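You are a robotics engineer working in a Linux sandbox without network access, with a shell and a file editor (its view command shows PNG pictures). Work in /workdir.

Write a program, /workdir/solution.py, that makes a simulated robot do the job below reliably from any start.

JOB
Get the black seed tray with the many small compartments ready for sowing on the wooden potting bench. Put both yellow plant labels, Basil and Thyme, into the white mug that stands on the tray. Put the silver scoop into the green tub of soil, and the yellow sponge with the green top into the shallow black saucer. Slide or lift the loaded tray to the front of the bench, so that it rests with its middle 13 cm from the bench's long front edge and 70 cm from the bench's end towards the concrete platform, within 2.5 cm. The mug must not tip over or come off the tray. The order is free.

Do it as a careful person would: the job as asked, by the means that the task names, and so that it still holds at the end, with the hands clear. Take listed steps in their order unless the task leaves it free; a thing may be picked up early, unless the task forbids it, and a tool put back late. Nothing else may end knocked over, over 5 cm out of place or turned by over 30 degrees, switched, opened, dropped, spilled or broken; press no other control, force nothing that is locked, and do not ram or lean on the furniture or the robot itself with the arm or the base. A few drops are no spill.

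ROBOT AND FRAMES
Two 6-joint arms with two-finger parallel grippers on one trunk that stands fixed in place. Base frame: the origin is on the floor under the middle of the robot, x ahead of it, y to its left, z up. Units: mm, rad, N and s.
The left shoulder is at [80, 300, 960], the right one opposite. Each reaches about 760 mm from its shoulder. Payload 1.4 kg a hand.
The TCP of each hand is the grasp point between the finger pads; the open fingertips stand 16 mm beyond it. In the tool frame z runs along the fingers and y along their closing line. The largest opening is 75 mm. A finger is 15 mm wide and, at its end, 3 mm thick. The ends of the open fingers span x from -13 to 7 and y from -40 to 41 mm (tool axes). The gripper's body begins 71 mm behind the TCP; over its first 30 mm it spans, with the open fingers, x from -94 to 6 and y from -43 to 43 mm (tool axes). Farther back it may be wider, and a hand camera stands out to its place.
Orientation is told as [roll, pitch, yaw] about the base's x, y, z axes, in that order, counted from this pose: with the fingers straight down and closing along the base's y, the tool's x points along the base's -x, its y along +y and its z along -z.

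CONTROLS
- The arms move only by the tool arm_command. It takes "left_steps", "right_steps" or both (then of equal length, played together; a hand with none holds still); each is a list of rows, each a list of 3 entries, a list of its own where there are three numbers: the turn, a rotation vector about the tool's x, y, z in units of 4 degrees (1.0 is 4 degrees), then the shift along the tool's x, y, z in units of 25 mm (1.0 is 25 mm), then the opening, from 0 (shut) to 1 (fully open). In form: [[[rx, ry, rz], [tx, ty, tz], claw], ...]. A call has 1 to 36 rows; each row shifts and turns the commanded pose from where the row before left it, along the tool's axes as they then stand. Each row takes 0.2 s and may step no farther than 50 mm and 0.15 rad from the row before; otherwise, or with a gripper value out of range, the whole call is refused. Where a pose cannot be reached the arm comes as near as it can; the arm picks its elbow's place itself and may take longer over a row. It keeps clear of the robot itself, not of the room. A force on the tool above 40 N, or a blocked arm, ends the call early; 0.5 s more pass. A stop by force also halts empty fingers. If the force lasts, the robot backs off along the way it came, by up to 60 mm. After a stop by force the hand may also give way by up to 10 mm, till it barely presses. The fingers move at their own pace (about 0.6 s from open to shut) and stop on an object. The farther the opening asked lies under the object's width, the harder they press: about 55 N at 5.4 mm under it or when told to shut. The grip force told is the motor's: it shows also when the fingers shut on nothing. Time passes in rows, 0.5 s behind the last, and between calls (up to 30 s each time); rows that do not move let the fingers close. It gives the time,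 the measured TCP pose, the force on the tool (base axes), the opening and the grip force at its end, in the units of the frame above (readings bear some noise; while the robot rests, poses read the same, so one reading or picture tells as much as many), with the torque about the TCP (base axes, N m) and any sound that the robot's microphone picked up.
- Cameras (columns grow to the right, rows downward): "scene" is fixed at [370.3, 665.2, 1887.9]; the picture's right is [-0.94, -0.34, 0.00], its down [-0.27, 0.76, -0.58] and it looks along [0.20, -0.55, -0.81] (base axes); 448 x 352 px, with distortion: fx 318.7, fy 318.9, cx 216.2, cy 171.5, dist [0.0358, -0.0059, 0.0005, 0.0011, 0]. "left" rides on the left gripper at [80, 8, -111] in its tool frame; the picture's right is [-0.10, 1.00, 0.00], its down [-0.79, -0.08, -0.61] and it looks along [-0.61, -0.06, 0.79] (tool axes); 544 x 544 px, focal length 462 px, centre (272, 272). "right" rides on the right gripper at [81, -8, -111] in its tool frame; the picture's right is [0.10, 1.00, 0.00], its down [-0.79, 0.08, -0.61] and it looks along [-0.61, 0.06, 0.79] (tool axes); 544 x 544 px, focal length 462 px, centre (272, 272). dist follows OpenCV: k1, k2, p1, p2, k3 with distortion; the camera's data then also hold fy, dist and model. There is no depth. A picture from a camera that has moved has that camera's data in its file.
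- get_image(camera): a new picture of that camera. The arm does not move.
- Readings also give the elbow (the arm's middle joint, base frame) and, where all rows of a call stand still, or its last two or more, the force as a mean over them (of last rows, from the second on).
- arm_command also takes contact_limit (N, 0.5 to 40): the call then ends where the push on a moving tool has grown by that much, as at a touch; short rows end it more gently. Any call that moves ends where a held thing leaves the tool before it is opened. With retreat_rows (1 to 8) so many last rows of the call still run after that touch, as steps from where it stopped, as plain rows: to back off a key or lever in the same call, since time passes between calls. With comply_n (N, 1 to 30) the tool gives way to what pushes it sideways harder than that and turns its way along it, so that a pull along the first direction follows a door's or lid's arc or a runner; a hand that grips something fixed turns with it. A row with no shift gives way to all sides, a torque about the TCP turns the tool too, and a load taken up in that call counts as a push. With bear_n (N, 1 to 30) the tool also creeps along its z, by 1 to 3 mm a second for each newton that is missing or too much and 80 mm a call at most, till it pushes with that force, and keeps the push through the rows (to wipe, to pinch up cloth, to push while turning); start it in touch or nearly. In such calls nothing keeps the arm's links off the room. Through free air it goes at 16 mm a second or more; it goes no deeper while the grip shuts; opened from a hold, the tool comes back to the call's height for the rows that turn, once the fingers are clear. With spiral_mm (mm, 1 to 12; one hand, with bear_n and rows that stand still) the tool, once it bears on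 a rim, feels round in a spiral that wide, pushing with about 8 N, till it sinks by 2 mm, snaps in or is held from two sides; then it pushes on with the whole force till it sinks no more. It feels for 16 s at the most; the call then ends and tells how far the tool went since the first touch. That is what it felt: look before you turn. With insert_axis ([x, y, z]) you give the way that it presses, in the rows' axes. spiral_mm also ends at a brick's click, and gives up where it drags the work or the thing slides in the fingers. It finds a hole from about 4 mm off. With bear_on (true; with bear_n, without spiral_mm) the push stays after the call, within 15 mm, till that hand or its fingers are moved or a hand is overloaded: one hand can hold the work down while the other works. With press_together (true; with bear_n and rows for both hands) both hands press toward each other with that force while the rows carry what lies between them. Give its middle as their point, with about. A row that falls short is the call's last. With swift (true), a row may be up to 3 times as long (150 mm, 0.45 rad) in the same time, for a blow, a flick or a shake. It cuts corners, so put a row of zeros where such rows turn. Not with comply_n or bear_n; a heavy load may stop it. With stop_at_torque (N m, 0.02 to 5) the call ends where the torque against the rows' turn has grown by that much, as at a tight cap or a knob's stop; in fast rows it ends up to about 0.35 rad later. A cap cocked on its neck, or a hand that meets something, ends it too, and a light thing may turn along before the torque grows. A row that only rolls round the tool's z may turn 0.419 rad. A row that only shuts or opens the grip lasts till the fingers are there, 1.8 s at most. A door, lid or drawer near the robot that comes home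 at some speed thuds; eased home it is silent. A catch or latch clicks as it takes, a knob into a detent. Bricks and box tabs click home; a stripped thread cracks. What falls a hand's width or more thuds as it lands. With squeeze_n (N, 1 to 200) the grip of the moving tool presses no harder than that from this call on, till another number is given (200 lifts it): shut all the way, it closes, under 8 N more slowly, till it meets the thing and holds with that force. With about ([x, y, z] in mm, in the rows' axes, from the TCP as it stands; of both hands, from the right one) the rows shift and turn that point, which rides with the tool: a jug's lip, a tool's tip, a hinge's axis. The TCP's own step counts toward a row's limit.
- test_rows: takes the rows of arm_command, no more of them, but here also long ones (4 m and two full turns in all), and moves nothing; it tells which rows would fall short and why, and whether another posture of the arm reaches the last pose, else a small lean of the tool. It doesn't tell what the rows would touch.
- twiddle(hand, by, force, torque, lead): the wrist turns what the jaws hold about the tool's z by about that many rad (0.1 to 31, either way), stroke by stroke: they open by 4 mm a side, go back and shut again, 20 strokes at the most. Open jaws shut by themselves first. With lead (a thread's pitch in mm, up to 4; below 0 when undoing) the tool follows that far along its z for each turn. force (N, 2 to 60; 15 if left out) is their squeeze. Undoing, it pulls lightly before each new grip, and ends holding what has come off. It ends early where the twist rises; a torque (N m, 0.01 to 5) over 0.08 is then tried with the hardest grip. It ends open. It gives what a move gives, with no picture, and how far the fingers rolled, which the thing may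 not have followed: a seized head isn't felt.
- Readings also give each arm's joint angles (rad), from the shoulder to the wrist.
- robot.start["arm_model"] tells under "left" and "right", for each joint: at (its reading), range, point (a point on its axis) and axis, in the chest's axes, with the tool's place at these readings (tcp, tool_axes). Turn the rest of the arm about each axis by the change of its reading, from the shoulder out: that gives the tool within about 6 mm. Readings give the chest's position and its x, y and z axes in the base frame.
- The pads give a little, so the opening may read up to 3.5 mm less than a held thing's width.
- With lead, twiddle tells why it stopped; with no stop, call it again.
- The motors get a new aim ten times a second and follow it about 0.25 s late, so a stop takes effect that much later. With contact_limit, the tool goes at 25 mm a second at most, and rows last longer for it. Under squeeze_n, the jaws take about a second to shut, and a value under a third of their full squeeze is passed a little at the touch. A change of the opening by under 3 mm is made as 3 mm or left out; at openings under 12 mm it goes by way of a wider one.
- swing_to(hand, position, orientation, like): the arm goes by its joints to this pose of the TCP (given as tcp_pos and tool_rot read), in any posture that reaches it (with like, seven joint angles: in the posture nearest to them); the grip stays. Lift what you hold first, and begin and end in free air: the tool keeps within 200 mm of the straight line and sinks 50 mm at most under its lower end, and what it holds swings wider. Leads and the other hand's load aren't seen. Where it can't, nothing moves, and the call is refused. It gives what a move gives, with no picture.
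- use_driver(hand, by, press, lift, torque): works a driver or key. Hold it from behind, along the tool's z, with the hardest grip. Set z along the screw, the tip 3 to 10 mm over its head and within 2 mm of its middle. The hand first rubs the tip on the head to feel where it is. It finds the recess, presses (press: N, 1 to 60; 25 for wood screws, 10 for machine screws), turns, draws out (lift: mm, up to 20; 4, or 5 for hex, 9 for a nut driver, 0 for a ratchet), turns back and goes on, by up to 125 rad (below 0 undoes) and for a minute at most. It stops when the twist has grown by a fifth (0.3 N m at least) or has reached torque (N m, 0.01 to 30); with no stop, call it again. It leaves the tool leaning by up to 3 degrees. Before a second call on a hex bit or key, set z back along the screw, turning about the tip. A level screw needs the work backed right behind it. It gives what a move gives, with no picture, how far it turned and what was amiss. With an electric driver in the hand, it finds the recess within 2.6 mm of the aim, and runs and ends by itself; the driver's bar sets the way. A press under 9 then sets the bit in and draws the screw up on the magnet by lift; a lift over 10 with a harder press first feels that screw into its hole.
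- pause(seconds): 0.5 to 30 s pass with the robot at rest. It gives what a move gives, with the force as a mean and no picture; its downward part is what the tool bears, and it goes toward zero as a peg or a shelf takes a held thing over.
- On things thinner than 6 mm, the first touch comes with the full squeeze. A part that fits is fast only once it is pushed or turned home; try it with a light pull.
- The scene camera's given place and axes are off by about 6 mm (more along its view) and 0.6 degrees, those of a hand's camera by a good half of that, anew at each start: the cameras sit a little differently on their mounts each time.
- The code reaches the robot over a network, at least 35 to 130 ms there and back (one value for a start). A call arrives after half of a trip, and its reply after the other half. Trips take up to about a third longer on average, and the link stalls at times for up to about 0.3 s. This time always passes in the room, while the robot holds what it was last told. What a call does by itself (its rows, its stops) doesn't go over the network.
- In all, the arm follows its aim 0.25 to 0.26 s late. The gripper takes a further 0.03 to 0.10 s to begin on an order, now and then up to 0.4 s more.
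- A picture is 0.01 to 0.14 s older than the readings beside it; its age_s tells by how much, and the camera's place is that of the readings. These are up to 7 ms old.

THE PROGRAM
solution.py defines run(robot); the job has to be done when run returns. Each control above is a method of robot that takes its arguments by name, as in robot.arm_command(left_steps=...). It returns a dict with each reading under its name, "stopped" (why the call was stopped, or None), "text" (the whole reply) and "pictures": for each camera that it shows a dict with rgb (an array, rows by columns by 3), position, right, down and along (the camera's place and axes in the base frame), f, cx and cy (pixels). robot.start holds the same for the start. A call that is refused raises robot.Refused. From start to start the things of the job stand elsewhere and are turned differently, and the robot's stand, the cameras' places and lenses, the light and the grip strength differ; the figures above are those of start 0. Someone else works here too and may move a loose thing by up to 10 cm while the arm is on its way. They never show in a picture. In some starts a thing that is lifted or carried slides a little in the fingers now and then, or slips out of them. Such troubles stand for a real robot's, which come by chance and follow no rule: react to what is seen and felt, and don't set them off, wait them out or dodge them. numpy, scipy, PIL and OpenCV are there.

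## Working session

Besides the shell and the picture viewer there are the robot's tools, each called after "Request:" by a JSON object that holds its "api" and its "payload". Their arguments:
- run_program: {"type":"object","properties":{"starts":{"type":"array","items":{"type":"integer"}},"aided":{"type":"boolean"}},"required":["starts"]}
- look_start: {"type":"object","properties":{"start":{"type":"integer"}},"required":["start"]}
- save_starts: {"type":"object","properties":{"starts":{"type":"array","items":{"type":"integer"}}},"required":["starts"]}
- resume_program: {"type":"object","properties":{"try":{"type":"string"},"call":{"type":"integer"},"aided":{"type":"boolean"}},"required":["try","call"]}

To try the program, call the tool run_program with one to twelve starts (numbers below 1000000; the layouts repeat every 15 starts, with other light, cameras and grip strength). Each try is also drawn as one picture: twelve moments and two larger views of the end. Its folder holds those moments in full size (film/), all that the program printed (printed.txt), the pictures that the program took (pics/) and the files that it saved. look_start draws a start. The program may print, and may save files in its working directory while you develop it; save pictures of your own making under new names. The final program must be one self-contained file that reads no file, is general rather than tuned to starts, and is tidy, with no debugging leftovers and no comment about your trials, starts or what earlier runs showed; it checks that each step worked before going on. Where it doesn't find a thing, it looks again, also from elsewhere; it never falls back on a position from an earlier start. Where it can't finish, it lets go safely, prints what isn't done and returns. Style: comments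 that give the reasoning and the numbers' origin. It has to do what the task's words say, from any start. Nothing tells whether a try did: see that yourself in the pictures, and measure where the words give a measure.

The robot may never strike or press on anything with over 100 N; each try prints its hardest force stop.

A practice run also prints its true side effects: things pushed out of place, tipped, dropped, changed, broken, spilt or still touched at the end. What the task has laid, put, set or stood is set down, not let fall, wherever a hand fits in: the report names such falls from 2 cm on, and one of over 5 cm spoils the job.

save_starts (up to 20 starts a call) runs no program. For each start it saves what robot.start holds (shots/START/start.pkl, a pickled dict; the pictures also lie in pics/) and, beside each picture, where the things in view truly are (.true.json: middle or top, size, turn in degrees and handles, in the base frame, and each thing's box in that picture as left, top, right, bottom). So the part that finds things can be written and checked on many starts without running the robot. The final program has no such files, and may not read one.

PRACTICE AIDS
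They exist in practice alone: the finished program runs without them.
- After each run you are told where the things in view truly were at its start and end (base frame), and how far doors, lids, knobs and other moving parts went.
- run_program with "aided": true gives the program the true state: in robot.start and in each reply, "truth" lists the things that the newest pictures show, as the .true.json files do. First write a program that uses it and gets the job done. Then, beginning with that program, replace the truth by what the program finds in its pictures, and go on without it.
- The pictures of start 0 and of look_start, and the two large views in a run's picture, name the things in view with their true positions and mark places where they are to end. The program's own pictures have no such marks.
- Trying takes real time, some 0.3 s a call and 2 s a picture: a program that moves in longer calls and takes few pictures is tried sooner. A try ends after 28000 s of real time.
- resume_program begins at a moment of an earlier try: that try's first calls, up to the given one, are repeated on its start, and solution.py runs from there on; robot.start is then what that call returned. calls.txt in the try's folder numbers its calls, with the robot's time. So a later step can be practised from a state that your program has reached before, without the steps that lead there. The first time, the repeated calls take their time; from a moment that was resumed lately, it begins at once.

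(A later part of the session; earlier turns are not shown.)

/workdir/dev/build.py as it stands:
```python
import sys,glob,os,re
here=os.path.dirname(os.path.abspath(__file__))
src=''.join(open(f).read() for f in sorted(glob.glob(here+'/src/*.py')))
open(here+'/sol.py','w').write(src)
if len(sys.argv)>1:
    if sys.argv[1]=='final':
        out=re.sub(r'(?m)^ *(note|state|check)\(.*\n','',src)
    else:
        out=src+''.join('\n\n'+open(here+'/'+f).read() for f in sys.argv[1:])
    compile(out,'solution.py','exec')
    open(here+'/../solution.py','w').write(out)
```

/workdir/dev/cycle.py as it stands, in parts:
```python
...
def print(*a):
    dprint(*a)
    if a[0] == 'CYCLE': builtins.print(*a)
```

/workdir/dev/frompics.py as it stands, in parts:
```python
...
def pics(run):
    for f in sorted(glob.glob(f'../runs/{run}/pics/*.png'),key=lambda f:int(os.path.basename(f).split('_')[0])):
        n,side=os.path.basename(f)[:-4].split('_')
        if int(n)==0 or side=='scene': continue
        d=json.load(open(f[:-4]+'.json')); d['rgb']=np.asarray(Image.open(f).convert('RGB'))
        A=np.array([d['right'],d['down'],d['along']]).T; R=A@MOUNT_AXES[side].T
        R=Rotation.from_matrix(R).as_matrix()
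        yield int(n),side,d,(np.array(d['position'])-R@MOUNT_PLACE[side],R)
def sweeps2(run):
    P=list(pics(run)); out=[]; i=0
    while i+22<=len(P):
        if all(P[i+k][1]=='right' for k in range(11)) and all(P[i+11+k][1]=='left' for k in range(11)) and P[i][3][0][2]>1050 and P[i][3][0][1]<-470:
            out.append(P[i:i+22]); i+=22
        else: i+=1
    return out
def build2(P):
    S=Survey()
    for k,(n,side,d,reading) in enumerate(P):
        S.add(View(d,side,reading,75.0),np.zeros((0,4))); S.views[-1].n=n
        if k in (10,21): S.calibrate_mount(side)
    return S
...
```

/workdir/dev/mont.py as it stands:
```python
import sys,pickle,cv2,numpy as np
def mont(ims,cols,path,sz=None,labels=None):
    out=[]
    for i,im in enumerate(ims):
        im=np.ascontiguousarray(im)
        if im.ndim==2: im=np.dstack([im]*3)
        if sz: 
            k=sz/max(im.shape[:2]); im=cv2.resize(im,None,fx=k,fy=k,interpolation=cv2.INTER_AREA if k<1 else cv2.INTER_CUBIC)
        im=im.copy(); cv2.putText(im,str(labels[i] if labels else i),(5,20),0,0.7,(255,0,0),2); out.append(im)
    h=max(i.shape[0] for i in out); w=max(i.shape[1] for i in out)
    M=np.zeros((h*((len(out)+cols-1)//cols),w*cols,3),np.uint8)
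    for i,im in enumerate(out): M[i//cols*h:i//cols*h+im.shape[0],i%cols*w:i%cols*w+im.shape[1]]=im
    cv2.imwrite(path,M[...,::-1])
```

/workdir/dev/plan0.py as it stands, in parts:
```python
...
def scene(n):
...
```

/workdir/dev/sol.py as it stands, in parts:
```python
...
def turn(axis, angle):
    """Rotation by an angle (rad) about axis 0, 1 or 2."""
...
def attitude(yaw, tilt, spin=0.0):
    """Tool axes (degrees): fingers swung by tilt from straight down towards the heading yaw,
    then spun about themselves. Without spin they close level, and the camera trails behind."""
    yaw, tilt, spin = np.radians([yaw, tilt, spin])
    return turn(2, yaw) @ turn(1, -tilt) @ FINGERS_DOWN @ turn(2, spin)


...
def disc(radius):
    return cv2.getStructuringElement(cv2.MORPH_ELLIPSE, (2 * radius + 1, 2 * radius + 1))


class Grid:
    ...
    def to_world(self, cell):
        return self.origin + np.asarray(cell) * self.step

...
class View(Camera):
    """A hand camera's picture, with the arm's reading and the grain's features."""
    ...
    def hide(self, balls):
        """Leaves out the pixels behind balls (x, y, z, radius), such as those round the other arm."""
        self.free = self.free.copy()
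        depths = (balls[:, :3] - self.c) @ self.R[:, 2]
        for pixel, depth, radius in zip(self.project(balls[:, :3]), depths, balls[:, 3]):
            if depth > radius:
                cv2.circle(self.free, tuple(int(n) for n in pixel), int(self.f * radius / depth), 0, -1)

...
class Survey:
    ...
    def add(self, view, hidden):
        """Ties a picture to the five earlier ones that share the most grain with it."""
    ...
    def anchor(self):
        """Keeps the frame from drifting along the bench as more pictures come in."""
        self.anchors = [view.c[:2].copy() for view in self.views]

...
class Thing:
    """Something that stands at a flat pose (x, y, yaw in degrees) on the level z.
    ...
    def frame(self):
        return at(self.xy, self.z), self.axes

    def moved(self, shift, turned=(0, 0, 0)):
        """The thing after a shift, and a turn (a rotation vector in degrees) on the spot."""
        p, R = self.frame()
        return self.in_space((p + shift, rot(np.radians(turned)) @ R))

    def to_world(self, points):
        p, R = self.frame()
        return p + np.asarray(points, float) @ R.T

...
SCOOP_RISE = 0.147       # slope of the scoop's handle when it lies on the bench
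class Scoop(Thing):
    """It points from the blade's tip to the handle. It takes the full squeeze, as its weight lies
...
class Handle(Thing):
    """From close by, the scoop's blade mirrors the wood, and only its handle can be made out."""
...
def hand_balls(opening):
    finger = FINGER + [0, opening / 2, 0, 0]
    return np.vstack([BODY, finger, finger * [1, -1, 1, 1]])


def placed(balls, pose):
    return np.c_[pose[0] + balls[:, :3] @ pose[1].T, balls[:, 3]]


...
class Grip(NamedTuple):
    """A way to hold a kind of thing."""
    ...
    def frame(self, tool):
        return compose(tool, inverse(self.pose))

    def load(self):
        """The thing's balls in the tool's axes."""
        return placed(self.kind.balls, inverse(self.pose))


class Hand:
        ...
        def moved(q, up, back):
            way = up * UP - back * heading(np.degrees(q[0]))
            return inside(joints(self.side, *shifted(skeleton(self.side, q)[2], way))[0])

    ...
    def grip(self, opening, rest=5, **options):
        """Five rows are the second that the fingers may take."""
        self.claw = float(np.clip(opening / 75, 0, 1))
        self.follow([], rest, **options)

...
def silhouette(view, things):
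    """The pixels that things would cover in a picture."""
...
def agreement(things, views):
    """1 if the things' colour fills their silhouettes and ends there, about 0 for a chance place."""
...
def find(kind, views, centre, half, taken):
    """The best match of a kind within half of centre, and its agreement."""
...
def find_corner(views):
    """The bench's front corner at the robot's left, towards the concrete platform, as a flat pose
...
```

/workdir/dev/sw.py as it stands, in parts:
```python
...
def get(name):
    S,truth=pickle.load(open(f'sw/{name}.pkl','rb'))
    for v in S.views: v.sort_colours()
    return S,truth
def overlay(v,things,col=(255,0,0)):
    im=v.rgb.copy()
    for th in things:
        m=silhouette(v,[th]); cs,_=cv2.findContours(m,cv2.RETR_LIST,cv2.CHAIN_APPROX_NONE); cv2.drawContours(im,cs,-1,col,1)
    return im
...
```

```bash
cd /workdir/dev; python3 build.py; cat plan1.py | head -60; cat > v3.py <<'E'
from plan1 import *
from scipy.spatial import ConvexHull
H=ConvexHull(Scoop.parts[0]).equations
def blade_gap(grip):
    b=placed(hand_balls(grip.opening),grip.pose)
    return ((b[:,:3]@H[:,:3].T+H[:,3]).max(1)-b[:,3]).min(), (b[:,2]-b[:,3]).min()
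if __name__=='__main__':
  for u in (45,60,75):
    print('u',u,'rows tilt -20..50, cols roll 0..40: blade gap / bench gap')
    for tilt in range(-20,51,10):
        row=[]
        for flip in (0,180):
          for roll in (0,20,30,40):
            R = turn(1, -SCOOP_RISE) @ turn(0, np.radians(roll)) @ attitude(flip, tilt)
            g=Grip(Scoop, (np.array([u, 0, 15.5 + u * SCOOP_RISE]) - 3 * R[:, 2], R), 46, 18)
            row.append('%4.0f/%-3.0f'%blade_gap(g))
          row.append(' | ')
        print('%4d'%tilt,*row)
E
python3 v3.py
```

```text
from plan0 import *
import sol
sol.note=lambda *a:None
def job_of(n):
    S,th=scene(n); j=Job.__new__(Job); j.left=FH('left',S); j.right=FH('right',S); j.hands=j.right,j.left
    j.things={k:k(v.pose) for k,v in th.items() if not isinstance(k,str)}; L=[Label(l.pose) for l in th['labels']]; j.things[Label]=L[0]; j.under=L[1:]; j.corner=th['corner']; j.in_mug=0
    for h in j.hands: h.held=None; h.reply={h.side+'_opening':75}
    return j
def tilt_of(R): return np.degrees(np.arccos(-R[2,2]))
def desc(g): return '%s%s'%(g.pose[0].round(),np.degrees(Rotation.from_matrix(g.pose[1]@FINGERS_DOWN).as_euler("yxz")).round())
def plan(j,hand,vessel,grips,places):
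    t=time.time(); pl=lambda g:j.placing(hand,g,j.things[vessel],places(g))
    c,g=cheapest(grips,lambda g:j.taking(hand,g,j.things[g.kind]),lambda g:pl(g)[0])
    if g is None: return 'NONE take=%s %.0fs'%(cheapest(grips,lambda g:j.taking(hand,g,j.things[g.kind]))[0],time.time()-t)
    i=pl(g)[1][0]; f=g.frame(i); pose=g.tool(j.things[g.kind].frame())
    arms=[Arm(hand,p) for p in (own_pose(hand,PARKED),pose,backed_off(pose,60),*pl(g)[1])]; m=j.things[vessel].to_world([0,0,vessel.hollow[3]])
    post=j.viewpoint(j.other(hand),m,arms)
    return 'c%.0f %s -> t%.0f z%.0f y%.0f p%.0f r%.0f eye %s %.0fs'%(c,desc(g),tilt_of(i[1]),i[0][2],bearing(f[1][:,0]),np.degrees(np.arcsin(f[1][2,0])),np.degrees(np.arcsin(f[1][2,1])),post and (post[0]+post[1]@[80,0,-111]-m).round(),time.time()-t)
if __name__=='__main__':
  for n in map(int,sys.argv[2:]):
    j=job_of(n); out=[]
    if 'L' in sys.argv[1]:
      for k in range(2):
        out.append(plan(j,j.right,Mug,list(label_grips(j.things[Label],j.under,'right')),lambda g:label_places(g,j.things[Mug],'right',k)))
        if j.under: j.things[Label]=j.under.pop()
    if 'S' in sys.argv[1]: out.append(plan(j,j.right,Saucer,list(sponge_grips()),lambda g:sponge_places(g,j.things[Saucer],'right')))
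    if 'C' in sys.argv[1]: out.append(plan(j,j.left,Tub,list(scoop_grips()),lambda g:scoop_places(j.things[Tub])))
    if 'T' in sys.argv[1]:
        for k in (Sponge,Scoop): del j.things[k]
        t=time.time()
        try: h,g=j.plan_slide(); out.append('%s %s way %s %.0fs'%(h.side,desc(g),j.tray_way()[:2].round(),time.time()-t))
        except Failed as e: out.append(str(e))
    print(n,' | '.join(out))
u 45 rows tilt -20..50, cols roll 0..40: blade gap / bench gap
 -20   20/9     18/1     18/-2    17/-5   |   -11/8    -10/0     -9/-3   -13/-5   | 
 -10   21/9     20/2     19/-1    19/-4   |   -12/8     -6/0     -3/-3    -0/-5   | 
   0   17/9     16/1     15/-2    15/-4   |    -5/9     -6/1     -3/-2     0/-5   | 
  10   12/9     11/1     10/-2    12/-5   |     1/10    -5/2     -2/-1     1/-4   | 
  20    8/9      6/1      9/-2    11/-4   |     5/9     -2/1     -0/-2     3/-4   | 
  30    4/9      4/1      6/-2     7/-4   |     7/9      2/1      1/-2     5/-5   | 
  40    0/10     1/2      1/-1    -3/-4   |     9/9      5/1      6/-2     7/-5   | 
  50  -16/-4   -17/-5   -17/-6   -18/-7   |    12/9     11/2     11/-2    10/-4   | 
u 60 rows tilt -20..50, cols roll 0..40: blade gap / bench gap
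 -20   35/11    33/3     33/-0    32/-2   |   -10/10    -7/2     -8/-1   -12/-3   | 
 -10   36/12    35/4     34/1     34/-2   |    -4/10    -5/3     -2/-0    -1/-3   | 
   0   28/11    26/3     25/0     26/-2   |    -2/11    -0/3      1/0      1/-3   | 
  10   21/11    22/3     23/0     18/-2   |     2/12     3/4      4/1      5/-2   | 
  20   19/11    14/3     14/0     16/-2   |     7/11     8/3      9/0     10/-2   | 
  30   15/11    11/4      9/1      7/-2   |    12/11    14/3     15/0     16/-2   | 
  40    0/12    -2/4     -4/1     -8/-1   |    19/11    20/3     21/0     22/-2   | 
  50  -22/-2   -23/-3   -24/-4   -25/-5   |    26/12    25/4     25/1     24/-2   | 
u 75 rows tilt -20..50, cols roll 0..40: blade gap / bench gap
 -20   50/13    48/5     48/2     47/-0   |    -9/12    -7/5     -8/2    -12/-1   | 
 -10   51/14    50/6     49/3     49/0    |     1/13    -5/5     -1/2      1/-1   | 
   0   38/14    39/6     40/3     41/-0   |    11/13     2/5      2/2      6/-0   | 
  10   34/13    28/5     27/2     28/-0   |    17/14    10/6      9/3     10/0    | 
  20   25/13    22/6     22/2     16/-0   |    21/13    16/6     16/2     14/0    | 
  30   17/14    15/6     10/3      4/0    |    27/13    20/5     22/2     23/-0   | 
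  40   -5/14    -7/7     -9/3    -13/1    |    34/13    31/6     32/2     32/-0   | 
  50  -27/-0   -28/-1   -29/-2   -29/-3   |    40/14    40/6     39/3     39/0    | 
```

```bash
cd /workdir/dev; cat src/b_survey.py
```

```text
# ---------------------------------------------------------------- pictures

def blur(image, sigma):
    return cv2.GaussianBlur(np.asarray(image, np.float32), (0, 0), sigma)


def ramp(value, low, high):
    """0 at low, 1 at high, straight between them."""
    return np.clip((value - low) / (high - low), 0, 1).astype(np.float32)


def disc(radius):
    return cv2.getStructuringElement(cv2.MORPH_ELLIPSE, (2 * radius + 1, 2 * radius + 1))


class Grid:
    """A level raster: columns run along x, rows along y."""

    def __init__(self, centre, half, step):
        half = np.broadcast_to(half, 2)
        self.origin, self.step = np.asarray(centre, float)[:2] - half, step
        self.size = tuple(int(n) for n in np.ceil(2 * half / step))

    def points(self, z):
        column, row = np.meshgrid(np.arange(self.size[0]), np.arange(self.size[1]))
        xy = self.to_world(np.stack([column, row], -1))
        return np.dstack([xy, np.full(column.shape, float(z))])

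    def to_world(self, cell):
        return self.origin + np.asarray(cell) * self.step

    def to_cell(self, xy):
        return (np.asarray(xy)[..., :2] - self.origin) / self.step


class Camera:
    """A pinhole at c, with axes R (columns: right, down, along)."""

    def __init__(self, c, R, f, centre):
        self.c, self.R, self.f, self.centre = c, R, f, centre

    def project(self, points):
        """Pixels of points; those beside or behind the camera land far outside the picture."""
        local = (np.asarray(points, float) - self.c) @ self.R
        depth = np.maximum(local[..., 2:], np.abs(local[..., :2]).max(-1, keepdims=True) / 4 + 1e-3)
        return local[..., :2] / depth * self.f + self.centre

    def rays(self, pixels):
        """Directions in the camera's axes."""
        xy = (np.asarray(pixels, float) - self.centre) / self.f
        return np.concatenate([xy, np.ones_like(xy[..., :1])], -1)

    def on_level(self, pixels, z):
        """Where the pixels' rays meet the height z."""
        d = self.rays(pixels) @ self.R.T
        return self.c + d * ((z - self.c[2]) / np.minimum(d[..., 2:], -1e-3))

    def sample(self, image, points):
        """An image of this view, read at an array (rows x columns) of points; 0 outside."""
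        pixels = self.project(points).astype(np.float32)
        return cv2.remap(image, pixels[..., 0], pixels[..., 1], cv2.INTER_LINEAR)


# ---------------------------------------------------------------- locating the hands on the wood grain

# The hand cameras' axes in the tool frame and the pixels near which the open fingertips show,
# from the robot's description. TIP is the point of a finger that stands highest in the picture.
MOUNT_AXES = {side: Rotation.from_matrix([[0.098 * s, -0.787, -0.610], [0.995, 0.077 * s, 0.060 * s],
                                          [0.0, -0.612, 0.790]]).as_matrix()
              for side, s in (("left", -1), ("right", 1))}
MOUNT_PLACE = {"left": np.array([80.3, 7.8, -111.1]), "right": np.array([80.3, -7.8, -111.1])}
TIP = np.array([7.0, 38.75, 12.0])
# Outline of what an open gripper hides, as seen by the right camera; the left one's is its mirror.
GRIPPER_OUTLINE = np.array([(0, 320), (95, 250), (132, 178), (166, 178), (168, 270), (150, 412),
                            (280, 420), (282, 475), (372, 482), (370, 250), (384, 198), (418, 198),
                            (460, 268), (544, 335), (544, 544), (0, 544)])


class View(Camera):
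    """A hand camera's picture, with the arm's reading and the grain's features."""

    def __init__(self, picture, side, reading, opening):
        axes = np.array([picture["right"], picture["down"], picture["along"]], float).T
        super().__init__(np.array(picture["position"], float), axes, picture["f"],
                         np.array([picture["cx"], picture["cy"]]) - 0.5)      # pixel centres are whole
        self.rgb = np.asarray(picture["rgb"])
        self.side, self.reading, self.opening = side, reading, opening
        self.located = False
        hidden = np.zeros(self.rgb.shape[:2], np.uint8)
        for closed in (0.0, 0.5, 1.0):       # the fingers move inward by 1.65 px for each mm shut
            outline = GRIPPER_OUTLINE.astype(float)
            inward = np.where(outline[:, 0] < 290, 1, -1) * (outline[:, 0] % 544 > 0)
            outline[:, 0] += inward * closed * (75 - opening) * 1.65
            cv2.fillPoly(hidden, [outline.astype(np.int32)], 1)
        self.free = 1 - (hidden if side == "right" else hidden[:, ::-1])

    def hide(self, balls):
        """Leaves out the pixels behind balls (x, y, z, radius), such as those round the other arm."""
        self.free = self.free.copy()
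        depths = (balls[:, :3] - self.c) @ self.R[:, 2]
        for pixel, depth, radius in zip(self.project(balls[:, :3]), depths, balls[:, 3]):
            if depth > radius:
                cv2.circle(self.free, tuple(int(n) for n in pixel), int(self.f * radius / depth), 0, -1)

    def sort_colours(self):
        """How much each pixel (0 to 255) is of each colour. Exposure and tint vary even within
        a picture, so most colours are judged against the wood round about. Each ramp spans the
        gap between the values of one material and those of the others."""
        r, g, b = blur(self.rgb, 0.8).transpose(2, 0, 1)
        pixels = np.dstack(np.meshgrid(np.arange(544), np.arange(544)))
        # Surely wood: what lies over the bench, is light, and has no strong colour.
        seed = (self.free > 0) & (self.on_level(pixels, BENCH_Z)[..., 0] > 430)
        seed &= (r > g - 3) & (g < b + 62) & (g < 1.9 * b) & (r > 0.55 * np.percentile(r, 97))

        def round_about(value, where, usual):        # a local mean; usual stands in where no wood shows
            small = cv2.resize(np.dstack([value * where, where]).astype(np.float32), (68, 68),
                               interpolation=cv2.INTER_AREA)
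            usual = small.sum((0, 1)) + np.float32([usual, 1])
            field = cv2.resize(blur(small, 5) + 0.02 * usual / usual[1], (544, 544))
            return field[..., 0] / field[..., 1]

        tinted = seed & (r > b + 18)
        washed_out = seed & (g > 248)        # in the lamp's glare the wood is all but white
        light, chroma = r / round_about(r, tinted, 200), (r - b) / round_about(r - b, tinted, 65)
        green = ramp((g - np.maximum(r, b)) / (g + 15), 0.04, 0.11)
        blue = ramp((b - np.maximum(r, g)) / (b + 15), 0.08, 0.18)
        yellow = ramp(g - b - round_about(g - b, tinted | washed_out, 35), 13, 31) * (1 - green)
        # Yellow in the shade differs from wood only by its depth of colour and its hue.
        depth, hue = (g - b) / (g + 5), (g - b) / np.maximum(r - b, 10)
        ochre = (ramp(depth - round_about(depth, tinted, 0.25), 0.1, 0.2)
                 * ramp(hue - round_about(hue, tinted, 0.5), 0.02, 0.07))
        sponge = np.maximum(green + yellow, ochre)
        plain = (1 - sponge) * (1 - blue)
        black = plain * ramp(light, 0.85, 0.65) * ramp(chroma, 0.45, 0.28)
        silver = plain * ramp(light, 0.45, 0.6) * ramp(chroma / np.minimum(light, 1), 0.75, 0.5)
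        wood = plain * ramp(light, 0.4, 0.5) * ramp(chroma, 0.25, 0.42)
        # The mug's rim is a thin dark line that is bluer than what lies on either side.
        ridge = cv2.morphologyEx(np.log((b + 12) / (np.maximum(r, g) + 12)), cv2.MORPH_TOPHAT, disc(7))
        rim = ramp(ridge, 0.05, 0.3) * ramp(g / (cv2.dilate(g, disc(5)) + 1), 0.95, 0.8)
        # The tray's ribs are lighter than the cells between them.
        ribs = ramp(cv2.morphologyEx(np.log(g + 12), cv2.MORPH_TOPHAT, disc(12)), 0.05, 0.4)
        shares = dict(green=green, blue=blue, yellow=yellow, black=black, silver=silver, wood=wood,
                      sponge=sponge, metal=np.minimum(silver + black, 1), rim=rim,
                      ribs=ribs * ramp(light, 1.0, 0.8))
        self.likeness = {name: (255 * share * self.free).astype(np.uint8) for name, share in shares.items()}

    def find_grain(self, front):
        """SIFT features of the wood, taken from above so that they match across viewpoints.
        Wood that shows before x = front may be the bench's apron or shelf, and is left out."""
        self.pixels, self.descriptors = np.zeros((0, 2)), None
        wood = (self.likeness["wood"] > 127).astype(np.float32)
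        wood = cv2.erode(cv2.morphologyEx(wood, cv2.MORPH_CLOSE, disc(3)) * self.free, disc(4))
        row, column = np.nonzero(wood[::8, ::8])
        ground = self.on_level(np.c_[column, row] * 8, BENCH_Z)
        ground = ground[self.resolves(ground) & (ground[:, 0] > front)]
        if len(ground) < 60:
            return
        low, high = ground.min(0)[:2] - 10, ground.max(0)[:2] + 10
        grid = Grid((low + high) / 2, (high - low) / 2, 0.7)
        points = grid.points(BENCH_Z)
        mask = (self.sample(wood, points) > 0.99) & self.resolves(points) & (points[..., 0] > front)
        mask = mask.astype(np.float32)
        grey = self.sample(np.log(self.rgb[..., 1:].mean(2, dtype=np.float32) + 10), points)

        def smooth(image, sigma):
            return blur(image * mask, sigma) / (blur(mask, sigma) + 1e-6)

        # The grain is what varies over 1 to 6 mm; it is brought to one contrast in light and shade.
        detail = (smooth(grey, 1) - smooth(grey, 8)) * mask
        detail /= np.sqrt(smooth(detail ** 2, 16) + 1e-5)
        image = np.clip(128 + 40 * detail, 0, 255).astype(np.uint8)
        sift = cv2.SIFT_create(3000, contrastThreshold=0.02)
        found = sift.detect(image, cv2.erode(mask, disc(3)).astype(np.uint8))
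        keys = list({key.pt: key for key in found}.values())
        for key in keys:
            key.angle = 0.0          # all pictures are turned alike, so the features need not be
        if keys:
            keys, self.descriptors = sift.compute(image, keys)
            xy = grid.to_world([key.pt for key in keys])
            self.pixels = self.project(np.c_[xy, np.full(len(xy), BENCH_Z)])

    def resolves(self, points):
        """Whether the grain shows there: a pixel is at most 2.2 mm long on the bench."""
        squared = ((points - self.c) ** 2).sum(-1)
        return squared < 2.2 * self.f * max(self.c[2] - BENCH_Z, 1)


class Survey:
    """Finds the true poses of all hand pictures together, and with them each arm's errors.

    Two pictures of the same grain must agree on the bench's plane, and each pose must agree with
    its reading plus a smooth error, which is linear in the terms of error_terms()."""

    # Expected sizes: joint offsets, turns of the hand alone (rad), shifts (mm), sag with reach.
    TERM_SIZE = np.r_[[0.012] * 6, [0.02, 0.06, 0.06, 0.06], [0.01] * 3, [5.0] * 9, [0.01] * 3]
    POSE_NOISE = np.r_[[1.2] * 3, [0.004] * 3]       # play in the joints, mm and rad
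    PIXEL_NOISE = 1.0

    def __init__(self):
        self.views, self.pairs = [], []
        self.mount = dict(MOUNT_PLACE)
        self.front = 500.0               # grain counts from this x on, till the bench's edge is known
        self.anchors = []
        self.error = {side: np.zeros(len(self.TERM_SIZE)) for side in SWIVEL}

    @staticmethod
    def error_terms(side, p, R):
        """Columns: shift and turn of the tool for a unit of each source of error."""
        points, axes, _ = skeleton(side, joints(side, p, R)[0])
        twist = np.hstack([np.cross(axes, p - points), axes]).T
        link = np.array([axes[4], axes[3], np.cross(axes[4], axes[3])]).T
        turns = np.hstack([axes[[0, 3, 4, 5]].T, R])
        shifts = np.hstack([np.eye(3), link, R])
        load = np.linalg.norm((points[-1] + p)[:2] / 2 - points[1:4, :2], axis=1) / 400
        return np.hstack([twist, np.vstack([0 * turns, turns]), np.vstack([shifts, 0 * shifts]),
                          twist[:, 1:4] * load])

    def to_true(self, side, p, R):
        e = self.error_terms(side, p, R) @ self.error[side]
        return p + e[:3], rot(e[3:]) @ R

    def to_reading(self, side, p, R):
        guess = p, R
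        for _ in range(3):
            e = self.error_terms(side, *guess) @ self.error[side]
            guess = p - e[:3], rot(-e[3:]) @ R
        return guess

    def tool_of(self, view):
        R = view.R @ MOUNT_AXES[view.side].T
        return view.c - R @ self.mount[view.side], R

    def add(self, view, hidden):
        """Ties a picture to the five earlier ones that share the most grain with it."""
        p, R = self.to_true(view.side, *view.reading)
        view.c, view.R = p + R @ self.mount[view.side], R @ MOUNT_AXES[view.side]
        view.hide(hidden)
        view.terms = self.error_terms(view.side, *view.reading)
        view.sort_colours()
        view.find_grain(self.front)
        if len(view.pixels) >= 30:
            ground = view.on_level(view.pixels, BENCH_Z)
            shared = [(other.sample(other.free, ground[None])[0] * other.resolves(ground)).sum()
                      if len(other.pixels) >= 30 else 0 for other in self.views]
            for index in np.argsort(shared)[::-1][:5]:
                if shared[index] > 30:
                    self.match(view, ground, index)
        self.views.append(view)
        self.solve()
        while self.pairs:            # a pair that no poses can reconcile was matched wrongly
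            misfit = [np.median(np.abs(self.transfer(self.views[i], self.views[j], *points)[1]))
                      for i, j, *points in self.pairs]
            if max(misfit) < 0.55:       # of the noise; wrong pairs come to about 0.7
                break
            del self.pairs[int(np.argmax(misfit))]
            self.solve()

    def match(self, view, ground, index):
        """Pairs two pictures if 18 features agree on one plane, far more than do by chance."""
        other = self.views[index]
        theirs = other.on_level(other.pixels, BENCH_Z)
        near = cdist(ground, theirs) < 70                       # 6 degrees twice over, at 300 mm
        found = cv2.BFMatcher().knnMatch(view.descriptors, other.descriptors, 2, near.astype(np.uint8))
        pairs = np.array([(best[0].queryIdx, best[0].trainIdx) for best in found
                          if len(best) == 2 and best[0].distance < 0.8 * best[1].distance], int)
        if len(pairs) < 18:
            return
        inliers = cv2.findHomography(ground[pairs[:, 0], :2], theirs[pairs[:, 1], :2], cv2.RANSAC, 1.2)[1]
        pairs = pairs[inliers[:, 0] > 0]
        if len(pairs) >= 18:
            pairs = pairs[np.linspace(0, len(pairs) - 1, min(len(pairs), 80)).astype(int)]
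            self.pairs.append((len(self.views), index, view.rays(view.pixels[pairs[:, 0]]),
                               other.pixels[pairs[:, 1]]))
            view.located = other.located = True

    def solve(self):
        """Gauss-Newton over six numbers for each picture and the errors of both arms."""
        count, terms = 6 * len(self.views), len(self.TERM_SIZE)
        slots = {side: count + terms * k + np.arange(terms) for k, side in enumerate(SWIVEL)}
        for _ in range(12):
            H, g = np.zeros((count + 2 * terms,) * 2), np.zeros(count + 2 * terms)

            def fold_in(columns, J, residual):
                H[np.ix_(columns, columns)] += J.T @ J
                g[columns] += J.T @ residual

            for side in SWIVEL:
                fold_in(slots[side], np.diag(1 / self.TERM_SIZE), self.error[side] / self.TERM_SIZE)
            for k, view in enumerate(self.views):
                p, R = self.tool_of(view)
                residual = np.r_[p - view.reading[0], rot_vector(R @ view.reading[1].T)]
                residual = (residual - view.terms @ self.error[view.side]) / self.POSE_NOISE
                J = np.hstack([np.eye(6), -view.terms])
                J[:3, 3:6] = -skew(p - view.c)
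                trust = (1 + (residual ** 2).mean() / 4) ** -0.5     # a hand that presses is bent
                fold_in(np.r_[6 * k:6 * k + 6, slots[view.side]],
                        trust * J / self.POSE_NOISE[:, None], trust * residual)
            for k, place in enumerate(self.anchors):
                fold_in(np.r_[6 * k:6 * k + 2], np.eye(2), self.views[k].c[:2] - place)
            for i, j, rays, pixels in self.pairs:
                fold_in(np.r_[6 * i:6 * i + 6, 6 * j:6 * j + 6],
                        *self.transfer(self.views[i], self.views[j], rays, pixels))
            step = -np.linalg.solve(H, g)
            for view, change in zip(self.views, step[:count].reshape(-1, 6)):
                view.c, view.R = view.c + change[:3], rot(change[3:]) @ view.R
            for side in SWIVEL:
                self.error[side] = self.error[side] + step[slots[side]]
            if np.abs(step[:count]).max() < 0.05:
                break

    def transfer(self, a, b, rays, pixels):
        """Jacobian and residual of grain points carried from picture a over the bench into b."""
        d = rays @ a.R.T
        lever = d * ((BENCH_Z - a.c[2]) / d[:, 2:])
        seen = a.c + lever - b.c
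        local = seen @ b.R
        xy = local[:, :2] / local[:, 2:]
        residual = xy * b.f + b.centre - pixels
        to_pixel = np.concatenate([np.broadcast_to(np.eye(2), (len(d), 2, 2)), -xy[:, :, None]], 2)
        to_pixel = to_pixel @ b.R.T * (b.f / local[:, 2])[:, None, None]
        on_plane = to_pixel @ (np.eye(3) - (d / d[:, 2:])[:, :, None] * UP)
        J = np.concatenate([on_plane, -on_plane @ skew(lever), -to_pixel, to_pixel @ skew(seen)], 2)
        # A far pixel of a spreads over several near ones of b; stray matches are weighed down.
        noise = self.PIXEL_NOISE * np.maximum(1, np.linalg.norm(lever, axis=1) / local[:, 2])
        weight = 1 / np.sqrt(noise ** 2 + (residual ** 2).sum(1))
        return (J * weight[:, None, None]).reshape(-1, 12), (residual * weight[:, None]).ravel()

    def anchor(self):
        """Keeps the frame from drifting along the bench as more pictures come in."""
        self.anchors = [view.c[:2].copy() for view in self.views]

    def calibrate_mount(self, side):
        """The camera sits some mm off its given place; the open fingertips show by how much."""
        views = [view for view in self.views if view.side == side and view.opening > 74]
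        # The dark fingers are the one thing that stays dark in all pictures.
        brightest = np.max([view.rgb[..., 0] for view in views], 0).astype(np.float32)
        rays = []
        for sign in (-1, 1):
            local = (TIP * [1, sign, 1] - MOUNT_PLACE[side]) @ MOUNT_AXES[side]
            u, v = (local[:2] / local[2] * views[0].f + views[0].centre).astype(int)
            window = brightest[v - 35:v + 45, u - 35:u + 35]
            finger = window < (np.median(window[:10]) + np.percentile(window[-15:], 15)) / 2
            _, labels, stats, _ = cv2.connectedComponentsWithStats(finger.astype(np.uint8))
            row, column = np.nonzero(labels == 1 + np.argmax(stats[1:, cv2.CC_STAT_AREA]))
            pixel = [u - 35 + column[row < row.min() + 6].mean(), v - 35 + row.min()]
            rays.append(MOUNT_AXES[side] @ views[0].rays(pixel))
        depths = np.linalg.lstsq(np.c_[-rays[0], rays[1]], [0, 2 * TIP[1], 0], rcond=None)[0]
        place = TIP * [1, 0, 1] - (depths[0] * rays[0] + depths[1] * rays[1]) / 2
        if np.linalg.norm(place - MOUNT_PLACE[side]) < 14:      # four times the usual error
            self.mount[side] = place
            self.solve()
```

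```bash
cd /workdir/dev; cat > v4.py <<'E'
from frompics import *
from mont import mont
np.set_printoptions(suppress=True,precision=1)
run='026_start83'
P=[x for x in pics(run)]
sw_=sweeps2(run); S=build2(sw_[1]); S.anchor(); views=list(S.views)
corner,_=find_corner(views); S.front=corner[0]+25
centre, half = Thing(corner).to_world([190, -620, 0]), (185, 580)
tub=find(Tub,views,centre,half,[])[0]; tray=find(Tray,views,centre,half,[])[0]
sc,q=find(Scoop,views,centre,half,[tub,tray]); print('sweep',sc.pose,q,corner)
V={}
for n,side,d,reading in P:
    if 186<n<286:
        v=View(d,side,reading,46.0 if n in(196,224,269) else 75.0); S.add(v,np.zeros((0,4))); V[n]=v; print(n,v.located,end='; ')
pickle.dump((S,V,sc,tub,tray),open('v4.pkl','wb'))
E
python3 v4.py; cat > v5.py <<'E'
from frompics import *
from mont import mont
np.set_printoptions(suppress=True,precision=1)
S,V,sc,tub,tray=pickle.load(open('v4.pkl','rb'))
ims=[]
for g in ((206,209,212),(234,237,240),(250,254,256),(278,281,284)):
    t,q=find(Scoop,[V[n] for n in g],sc.xy,140,[tub,tray]); print(g,t.pose,q)
    if g[0] in(206,250):
      for n in g: ims+= [overlay(V[n],[t]),V[n].likeness['silver']]
for n in (190,196,218,224,245,262,269):
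    v=copy.copy(V[n]); v.hide(placed(Handle.blade, sc.frame())); print(n,agreement([Handle(sc.pose)],[v]))
    if n in(190,196,224,269): ims+=[overlay(v,[sc]),v.likeness['metal']*v.free+60*(1-v.free)]
mont(ims,4,'a.png',300)
E
python3 v5.py; python3 - <<'E'
import json
for f in ('/workdir/shots/23','/workdir/shots/8'):
    import glob
    for g in glob.glob(f+'/pics/*scene.true.json'):
        d=json.load(open(g)); d=d['things'] if isinstance(d,dict) else d
        print([ (x['centre'],x.get('yaw')) for x in d if 'scoop' in x['name']])
E
```

```text
sweep [495.3 397.   92. ] 0.38082985630671795 [445.9 624.9   0.8]
190 True; 196 True; 206 True; 209 True; 212 True; 218 True; 224 True; 234 True; 237 True; 240 True; 245 True; 250 True; 254 True; 256 True; 262 True; 269 False; 278 True; 281 True; 284 True; (206, 209, 212) [499.3 388.3  90.2] 0.36686613214245967
(234, 237, 240) [501.8 314.5 -94. ] 0.3900892599215898
(250, 254, 256) [495.8 371.   92. ] 0.3529342558347195
(278, 281, 284) [495.8 392.5  88. ] 0.3678157305877899
190 0.5247315089525693
196 0.09642345403072927
218 0.30063393846578856
224 0.15296097790227509
245 0.0
262 0.2796298662195076
269 0.08580725573482617
[([495.0, 390.0, 901.0], 90.0)]
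```

View /workdir/dev/a.png

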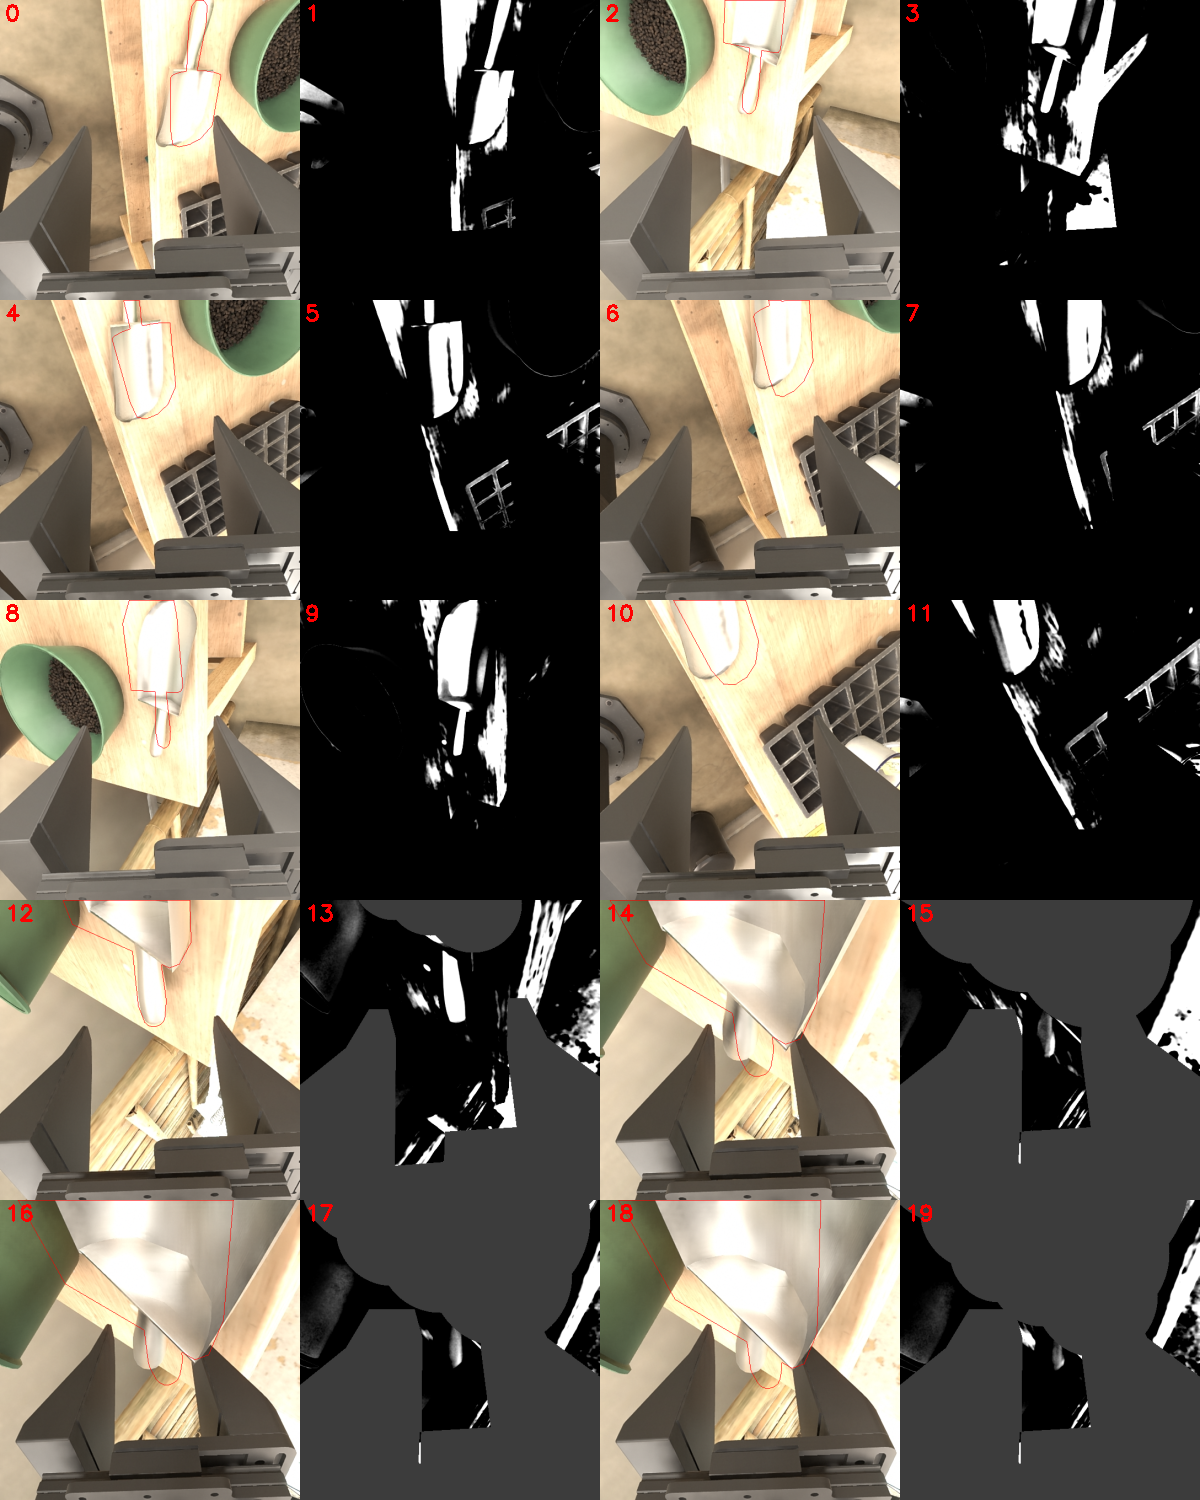

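```bash
cd /workdir/dev; cat > v6.py <<'E'
from frompics import *
np.set_printoptions(suppress=True,precision=2,linewidth=200)
S,V,sc,tub,tray=pickle.load(open('v4.pkl','rb'))
true=Scoop((495,390,90))
for g in ((206,209,212),(234,237,240),(250,254,256),(278,281,284)):
    vs=[V[n] for n in g]; t,q=find(Scoop,vs,sc.xy,140,[tub,tray]); print(g,t.pose,q,agreement([sc],vs),agreement([true],vs),[round(agreement([true.moved([0,d,0])],vs),2) for d in(-40,-20,20,40)])
for n in (206,209,234,254):
    v=V[n]; m=silhouette(v,[true]); s=v.likeness['silver']>128
    inn=v.rgb[(cv2.erode(m,disc(3))>0)&s]; out=v.rgb[(cv2.dilate(m,disc(60))-cv2.dilate(m,disc(10))>0)&s]
    print(n,len(inn),len(out)); 
    for a in (inn,out): print('   ',*[np.percentile(x,[10,30,50,70,90]) for x in (a[:,0],a[:,1],a[:,2],a[:,1].astype(int)-a[:,2])])
E
python3 v6.py; cat reg.py
```

```text
(206, 209, 212) [499.29 388.26  90.25] 0.36686613214245967 0.30502053578814287 0.3505113771340526 [0.27, 0.33, 0.23, 0.12]
(234, 237, 240) [501.79 314.51 -94.  ] 0.3900892599215898 0.32088535788252737 0.36639559922693843 [0.27, 0.33, 0.25, 0.16]
(250, 254, 256) [495.79 371.01  92.  ] 0.3529342558347195 0.2834950497557982 0.3165882177203857 [0.29, 0.34, 0.28, 0.21]
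(278, 281, 284) [495.79 392.51  88.  ] 0.3678157305877899 0.3361619569843255 0.36097989570895506 [0.25, 0.3, 0.3, 0.24]
206 8693 7570
    [254. 255. 255. 255. 255.] [254. 255. 255. 255. 255.] [230. 250. 254. 255. 255.] [ 0.  0.  0.  5. 23.]
    [254. 255. 255. 255. 255.] [254. 255. 255. 255. 255.] [224. 231. 238. 246. 254.] [ 1.  9. 17. 24. 30.]
209 7393 10263
    [254. 255. 255. 255. 255.] [254. 255. 255. 255. 255.] [239. 254. 255. 255. 255.] [ 0.  0.  0.  1. 15.]
    [254. 255. 255. 255. 255.] [254. 255. 255. 255. 255.] [232. 240. 247. 253. 255.] [ 0.  2.  8. 15. 23.]
234 7953 2932
    [254. 255. 255. 255. 255.] [253. 254. 255. 255. 255.] [227. 248. 254. 255. 255.] [ 0.  0.  0.  7. 24.]
    [254. 255. 255. 255. 255.] [254. 255. 255. 255. 255.] [223. 228. 232. 238. 252.] [ 3. 17. 23. 27. 31.]
254 11197 6710
    [254. 255. 255. 255. 255.] [248. 254. 255. 255. 255.] [227. 245. 254. 255. 255.] [ 0.  0.  0.  9. 19.]
    [254. 255. 255. 255. 255.] [254. 255. 255. 255. 255.] [228. 233. 237. 242. 251.] [ 4. 13. 18. 22. 27.]
# regression of the finding over the cached sweeps
from sw import *
NM={Saucer:'black pot saucer',Tub:'green soil tub',Scoop:'soil scoop',Tray:'seed tray',Mug:'enamel mug',Brush:'hand brush',Sponge:'sponge'}
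def job_on(S):
    j=Job.__new__(Job); j.things={}; j.under=[]; j.in_mug=0; j.picked={Label,Sponge,Scoop}; j.corner,sh=find_corner(S.views); return j
def report(name):
    S,T=get(name); j=job_on(S); Q={}
    def note(*a):
        if a[0]!='filled': Q[a[0]]=a[-1]
    sol.note=note; t=time.time(); j.locate_all(S.views)
    off=j.things[Tray].xy-T['seed tray'][0]['centre'][:2] if Tray in j.things else 0; out=[]
    for k,nm in NM.items():
        q=Q.get(k.name,0); x=T.get(nm,[None])[0]
        if k not in j.things: out.append('%s -%.2f%s'%(k.name[:3],q,'' if k is Scoop and x['centre'][2]>930 else '!!')); continue
        d=np.linalg.norm(j.things[k].xy-off-x['centre'][:2]+[16*(k is Mug),0]) if x else 0
        dy=wrap(j.things[k].yaw-x['yaw']) if k is Scoop else 0
        out.append('%s %.2f%s'%(k.name[:3],q,'(%.0f,%.0f)!!'%(d,dy) if d>14 or abs(dy)>6 else ''))
    L=([j.things[Label]]+j.under) if Label in j.things else []; TL=[x for x in T['plant label'] if x['centre'][2]<920]
    err=[round(min([np.linalg.norm(l.xy-off-x['centre'][:2]) for x in TL]+[999])) for l in L]
    print(name[9:],*out,'L%d/%d %.2f'%(len(L),len(TL),Q['labels']),err,'mug',j.in_mug,'!!' if len(L)!=len(TL) or max(err+[0])>10 else '',flush=True)
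if __name__=='__main__':
    names=sorted(os.path.basename(f)[:-4] for f in glob.glob('sw/*%s*.pkl'%(sys.argv[3] if len(sys.argv)>3 else '')))
    for n in names[int(sys.argv[1])::int(sys.argv[2])]: report(n)
```

```bash
cd /workdir/dev; ls sw | wc -l; ls sw | sed 's/.pkl//' | tr '\n' ' '; echo; ls sw2 | sed 's/.pkl//'| tr '\n' ' '; du -sh sw sw2; df -h /workdir | tail -1; ls ../shots | tr '\n' ' '
```

```text
154
014_start30_0 014_start30_1 014_start31_0 014_start31_1 014_start31_2 014_start32_0 014_start32_1 014_start33_0 014_start33_1 014_start34_0 014_start34_1 015_start35_0 015_start35_1 015_start35_2 015_start35_3 015_start35_4 015_start35_5 015_start35_6 015_start38_0 015_start38_1 015_start39_0 015_start39_1 015_start39_2 015_start40_0 015_start40_1 015_start40_2 015_start40_3 015_start40_4 015_start40_5 015_start41_0 015_start41_1 015_start41_2 015_start41_3 015_start41_4 015_start41_5 015_start42_0 015_start42_1 015_start42_2 015_start42_3 015_start42_4 015_start42_5 015_start42_6 015_start43_0 015_start43_1 015_start43_2 015_start44_0 015_start44_1 015_start44_2 015_start44_3 016_start36_0 016_start36_1 016_start36_2 016_start37_0 016_start37_1 016_start40_0 016_start40_1 016_start40_2 016_start40_3 017_start30_0 017_start30_1 017_start30_2 017_start30_3 017_start30_4 017_start31_0 017_start31_1 017_start31_2 017_start31_3 017_start31_4 017_start32_0 017_start32_1 017_start32_2 017_start32_3 017_start32_4 017_start33_0 017_start33_1 017_start33_2 017_start33_3 017_start33_4 017_start33_5 017_start34_0 017_start34_1 017_start34_2 017_start34_3 017_start34_4 017_start34_5 017_start38_0 017_start38_1 017_start38_2 017_start38_3 017_start38_4 018_start48_0 018_start48_1 018_start49_0 018_start49_1 018_start50_0 018_start50_1 018_start50_2 018_start51_0 018_start51_1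 018_start52_0 018_start52_1 018_start56_0 018_start56_1 019_start45_1 019_start46_0 019_start46_1 019_start46_2 019_start46_3 019_start46_4 019_start46_5 019_start46_6 019_start46_7 019_start46_8 019_start46_9 019_start47_1 019_start53_1 019_start54_0 019_start54_1 019_start54_2 019_start54_3 019_start54_4 019_start54_5 019_start55_0 019_start55_1 019_start55_2 019_start55_3 019_start55_4 019_start55_5 019_start55_6 019_start55_7 021_start57_0 021_start57_1 021_start57_2 021_start57_3 021_start58_0 021_start58_1 021_start58_2 021_start62_0 021_start62_1 021_start62_2 022_start59_0 022_start59_1 022_start60_0 022_start60_1 022_start61_0 022_start61_1 022_start63_0 022_start63_1 022_start64_0 022_start64_1 022_start64_2 022_start64_3 022_start66_0 022_start66_1 
023_start67_0 023_start67_1 023_start67_2 023_start68_0 023_start68_1 023_start69_0 023_start69_1 023_start70_0 023_start70_1 023_start71_0 023_start71_1 023_start72_0 023_start72_1 3.9G	sw
331M	sw2
/dev/vda        252G   18G   64G  22% /
0 1 10 11 12 13 14 15 16 17 18 19 2 3 4 5 6 7 8 9 
```

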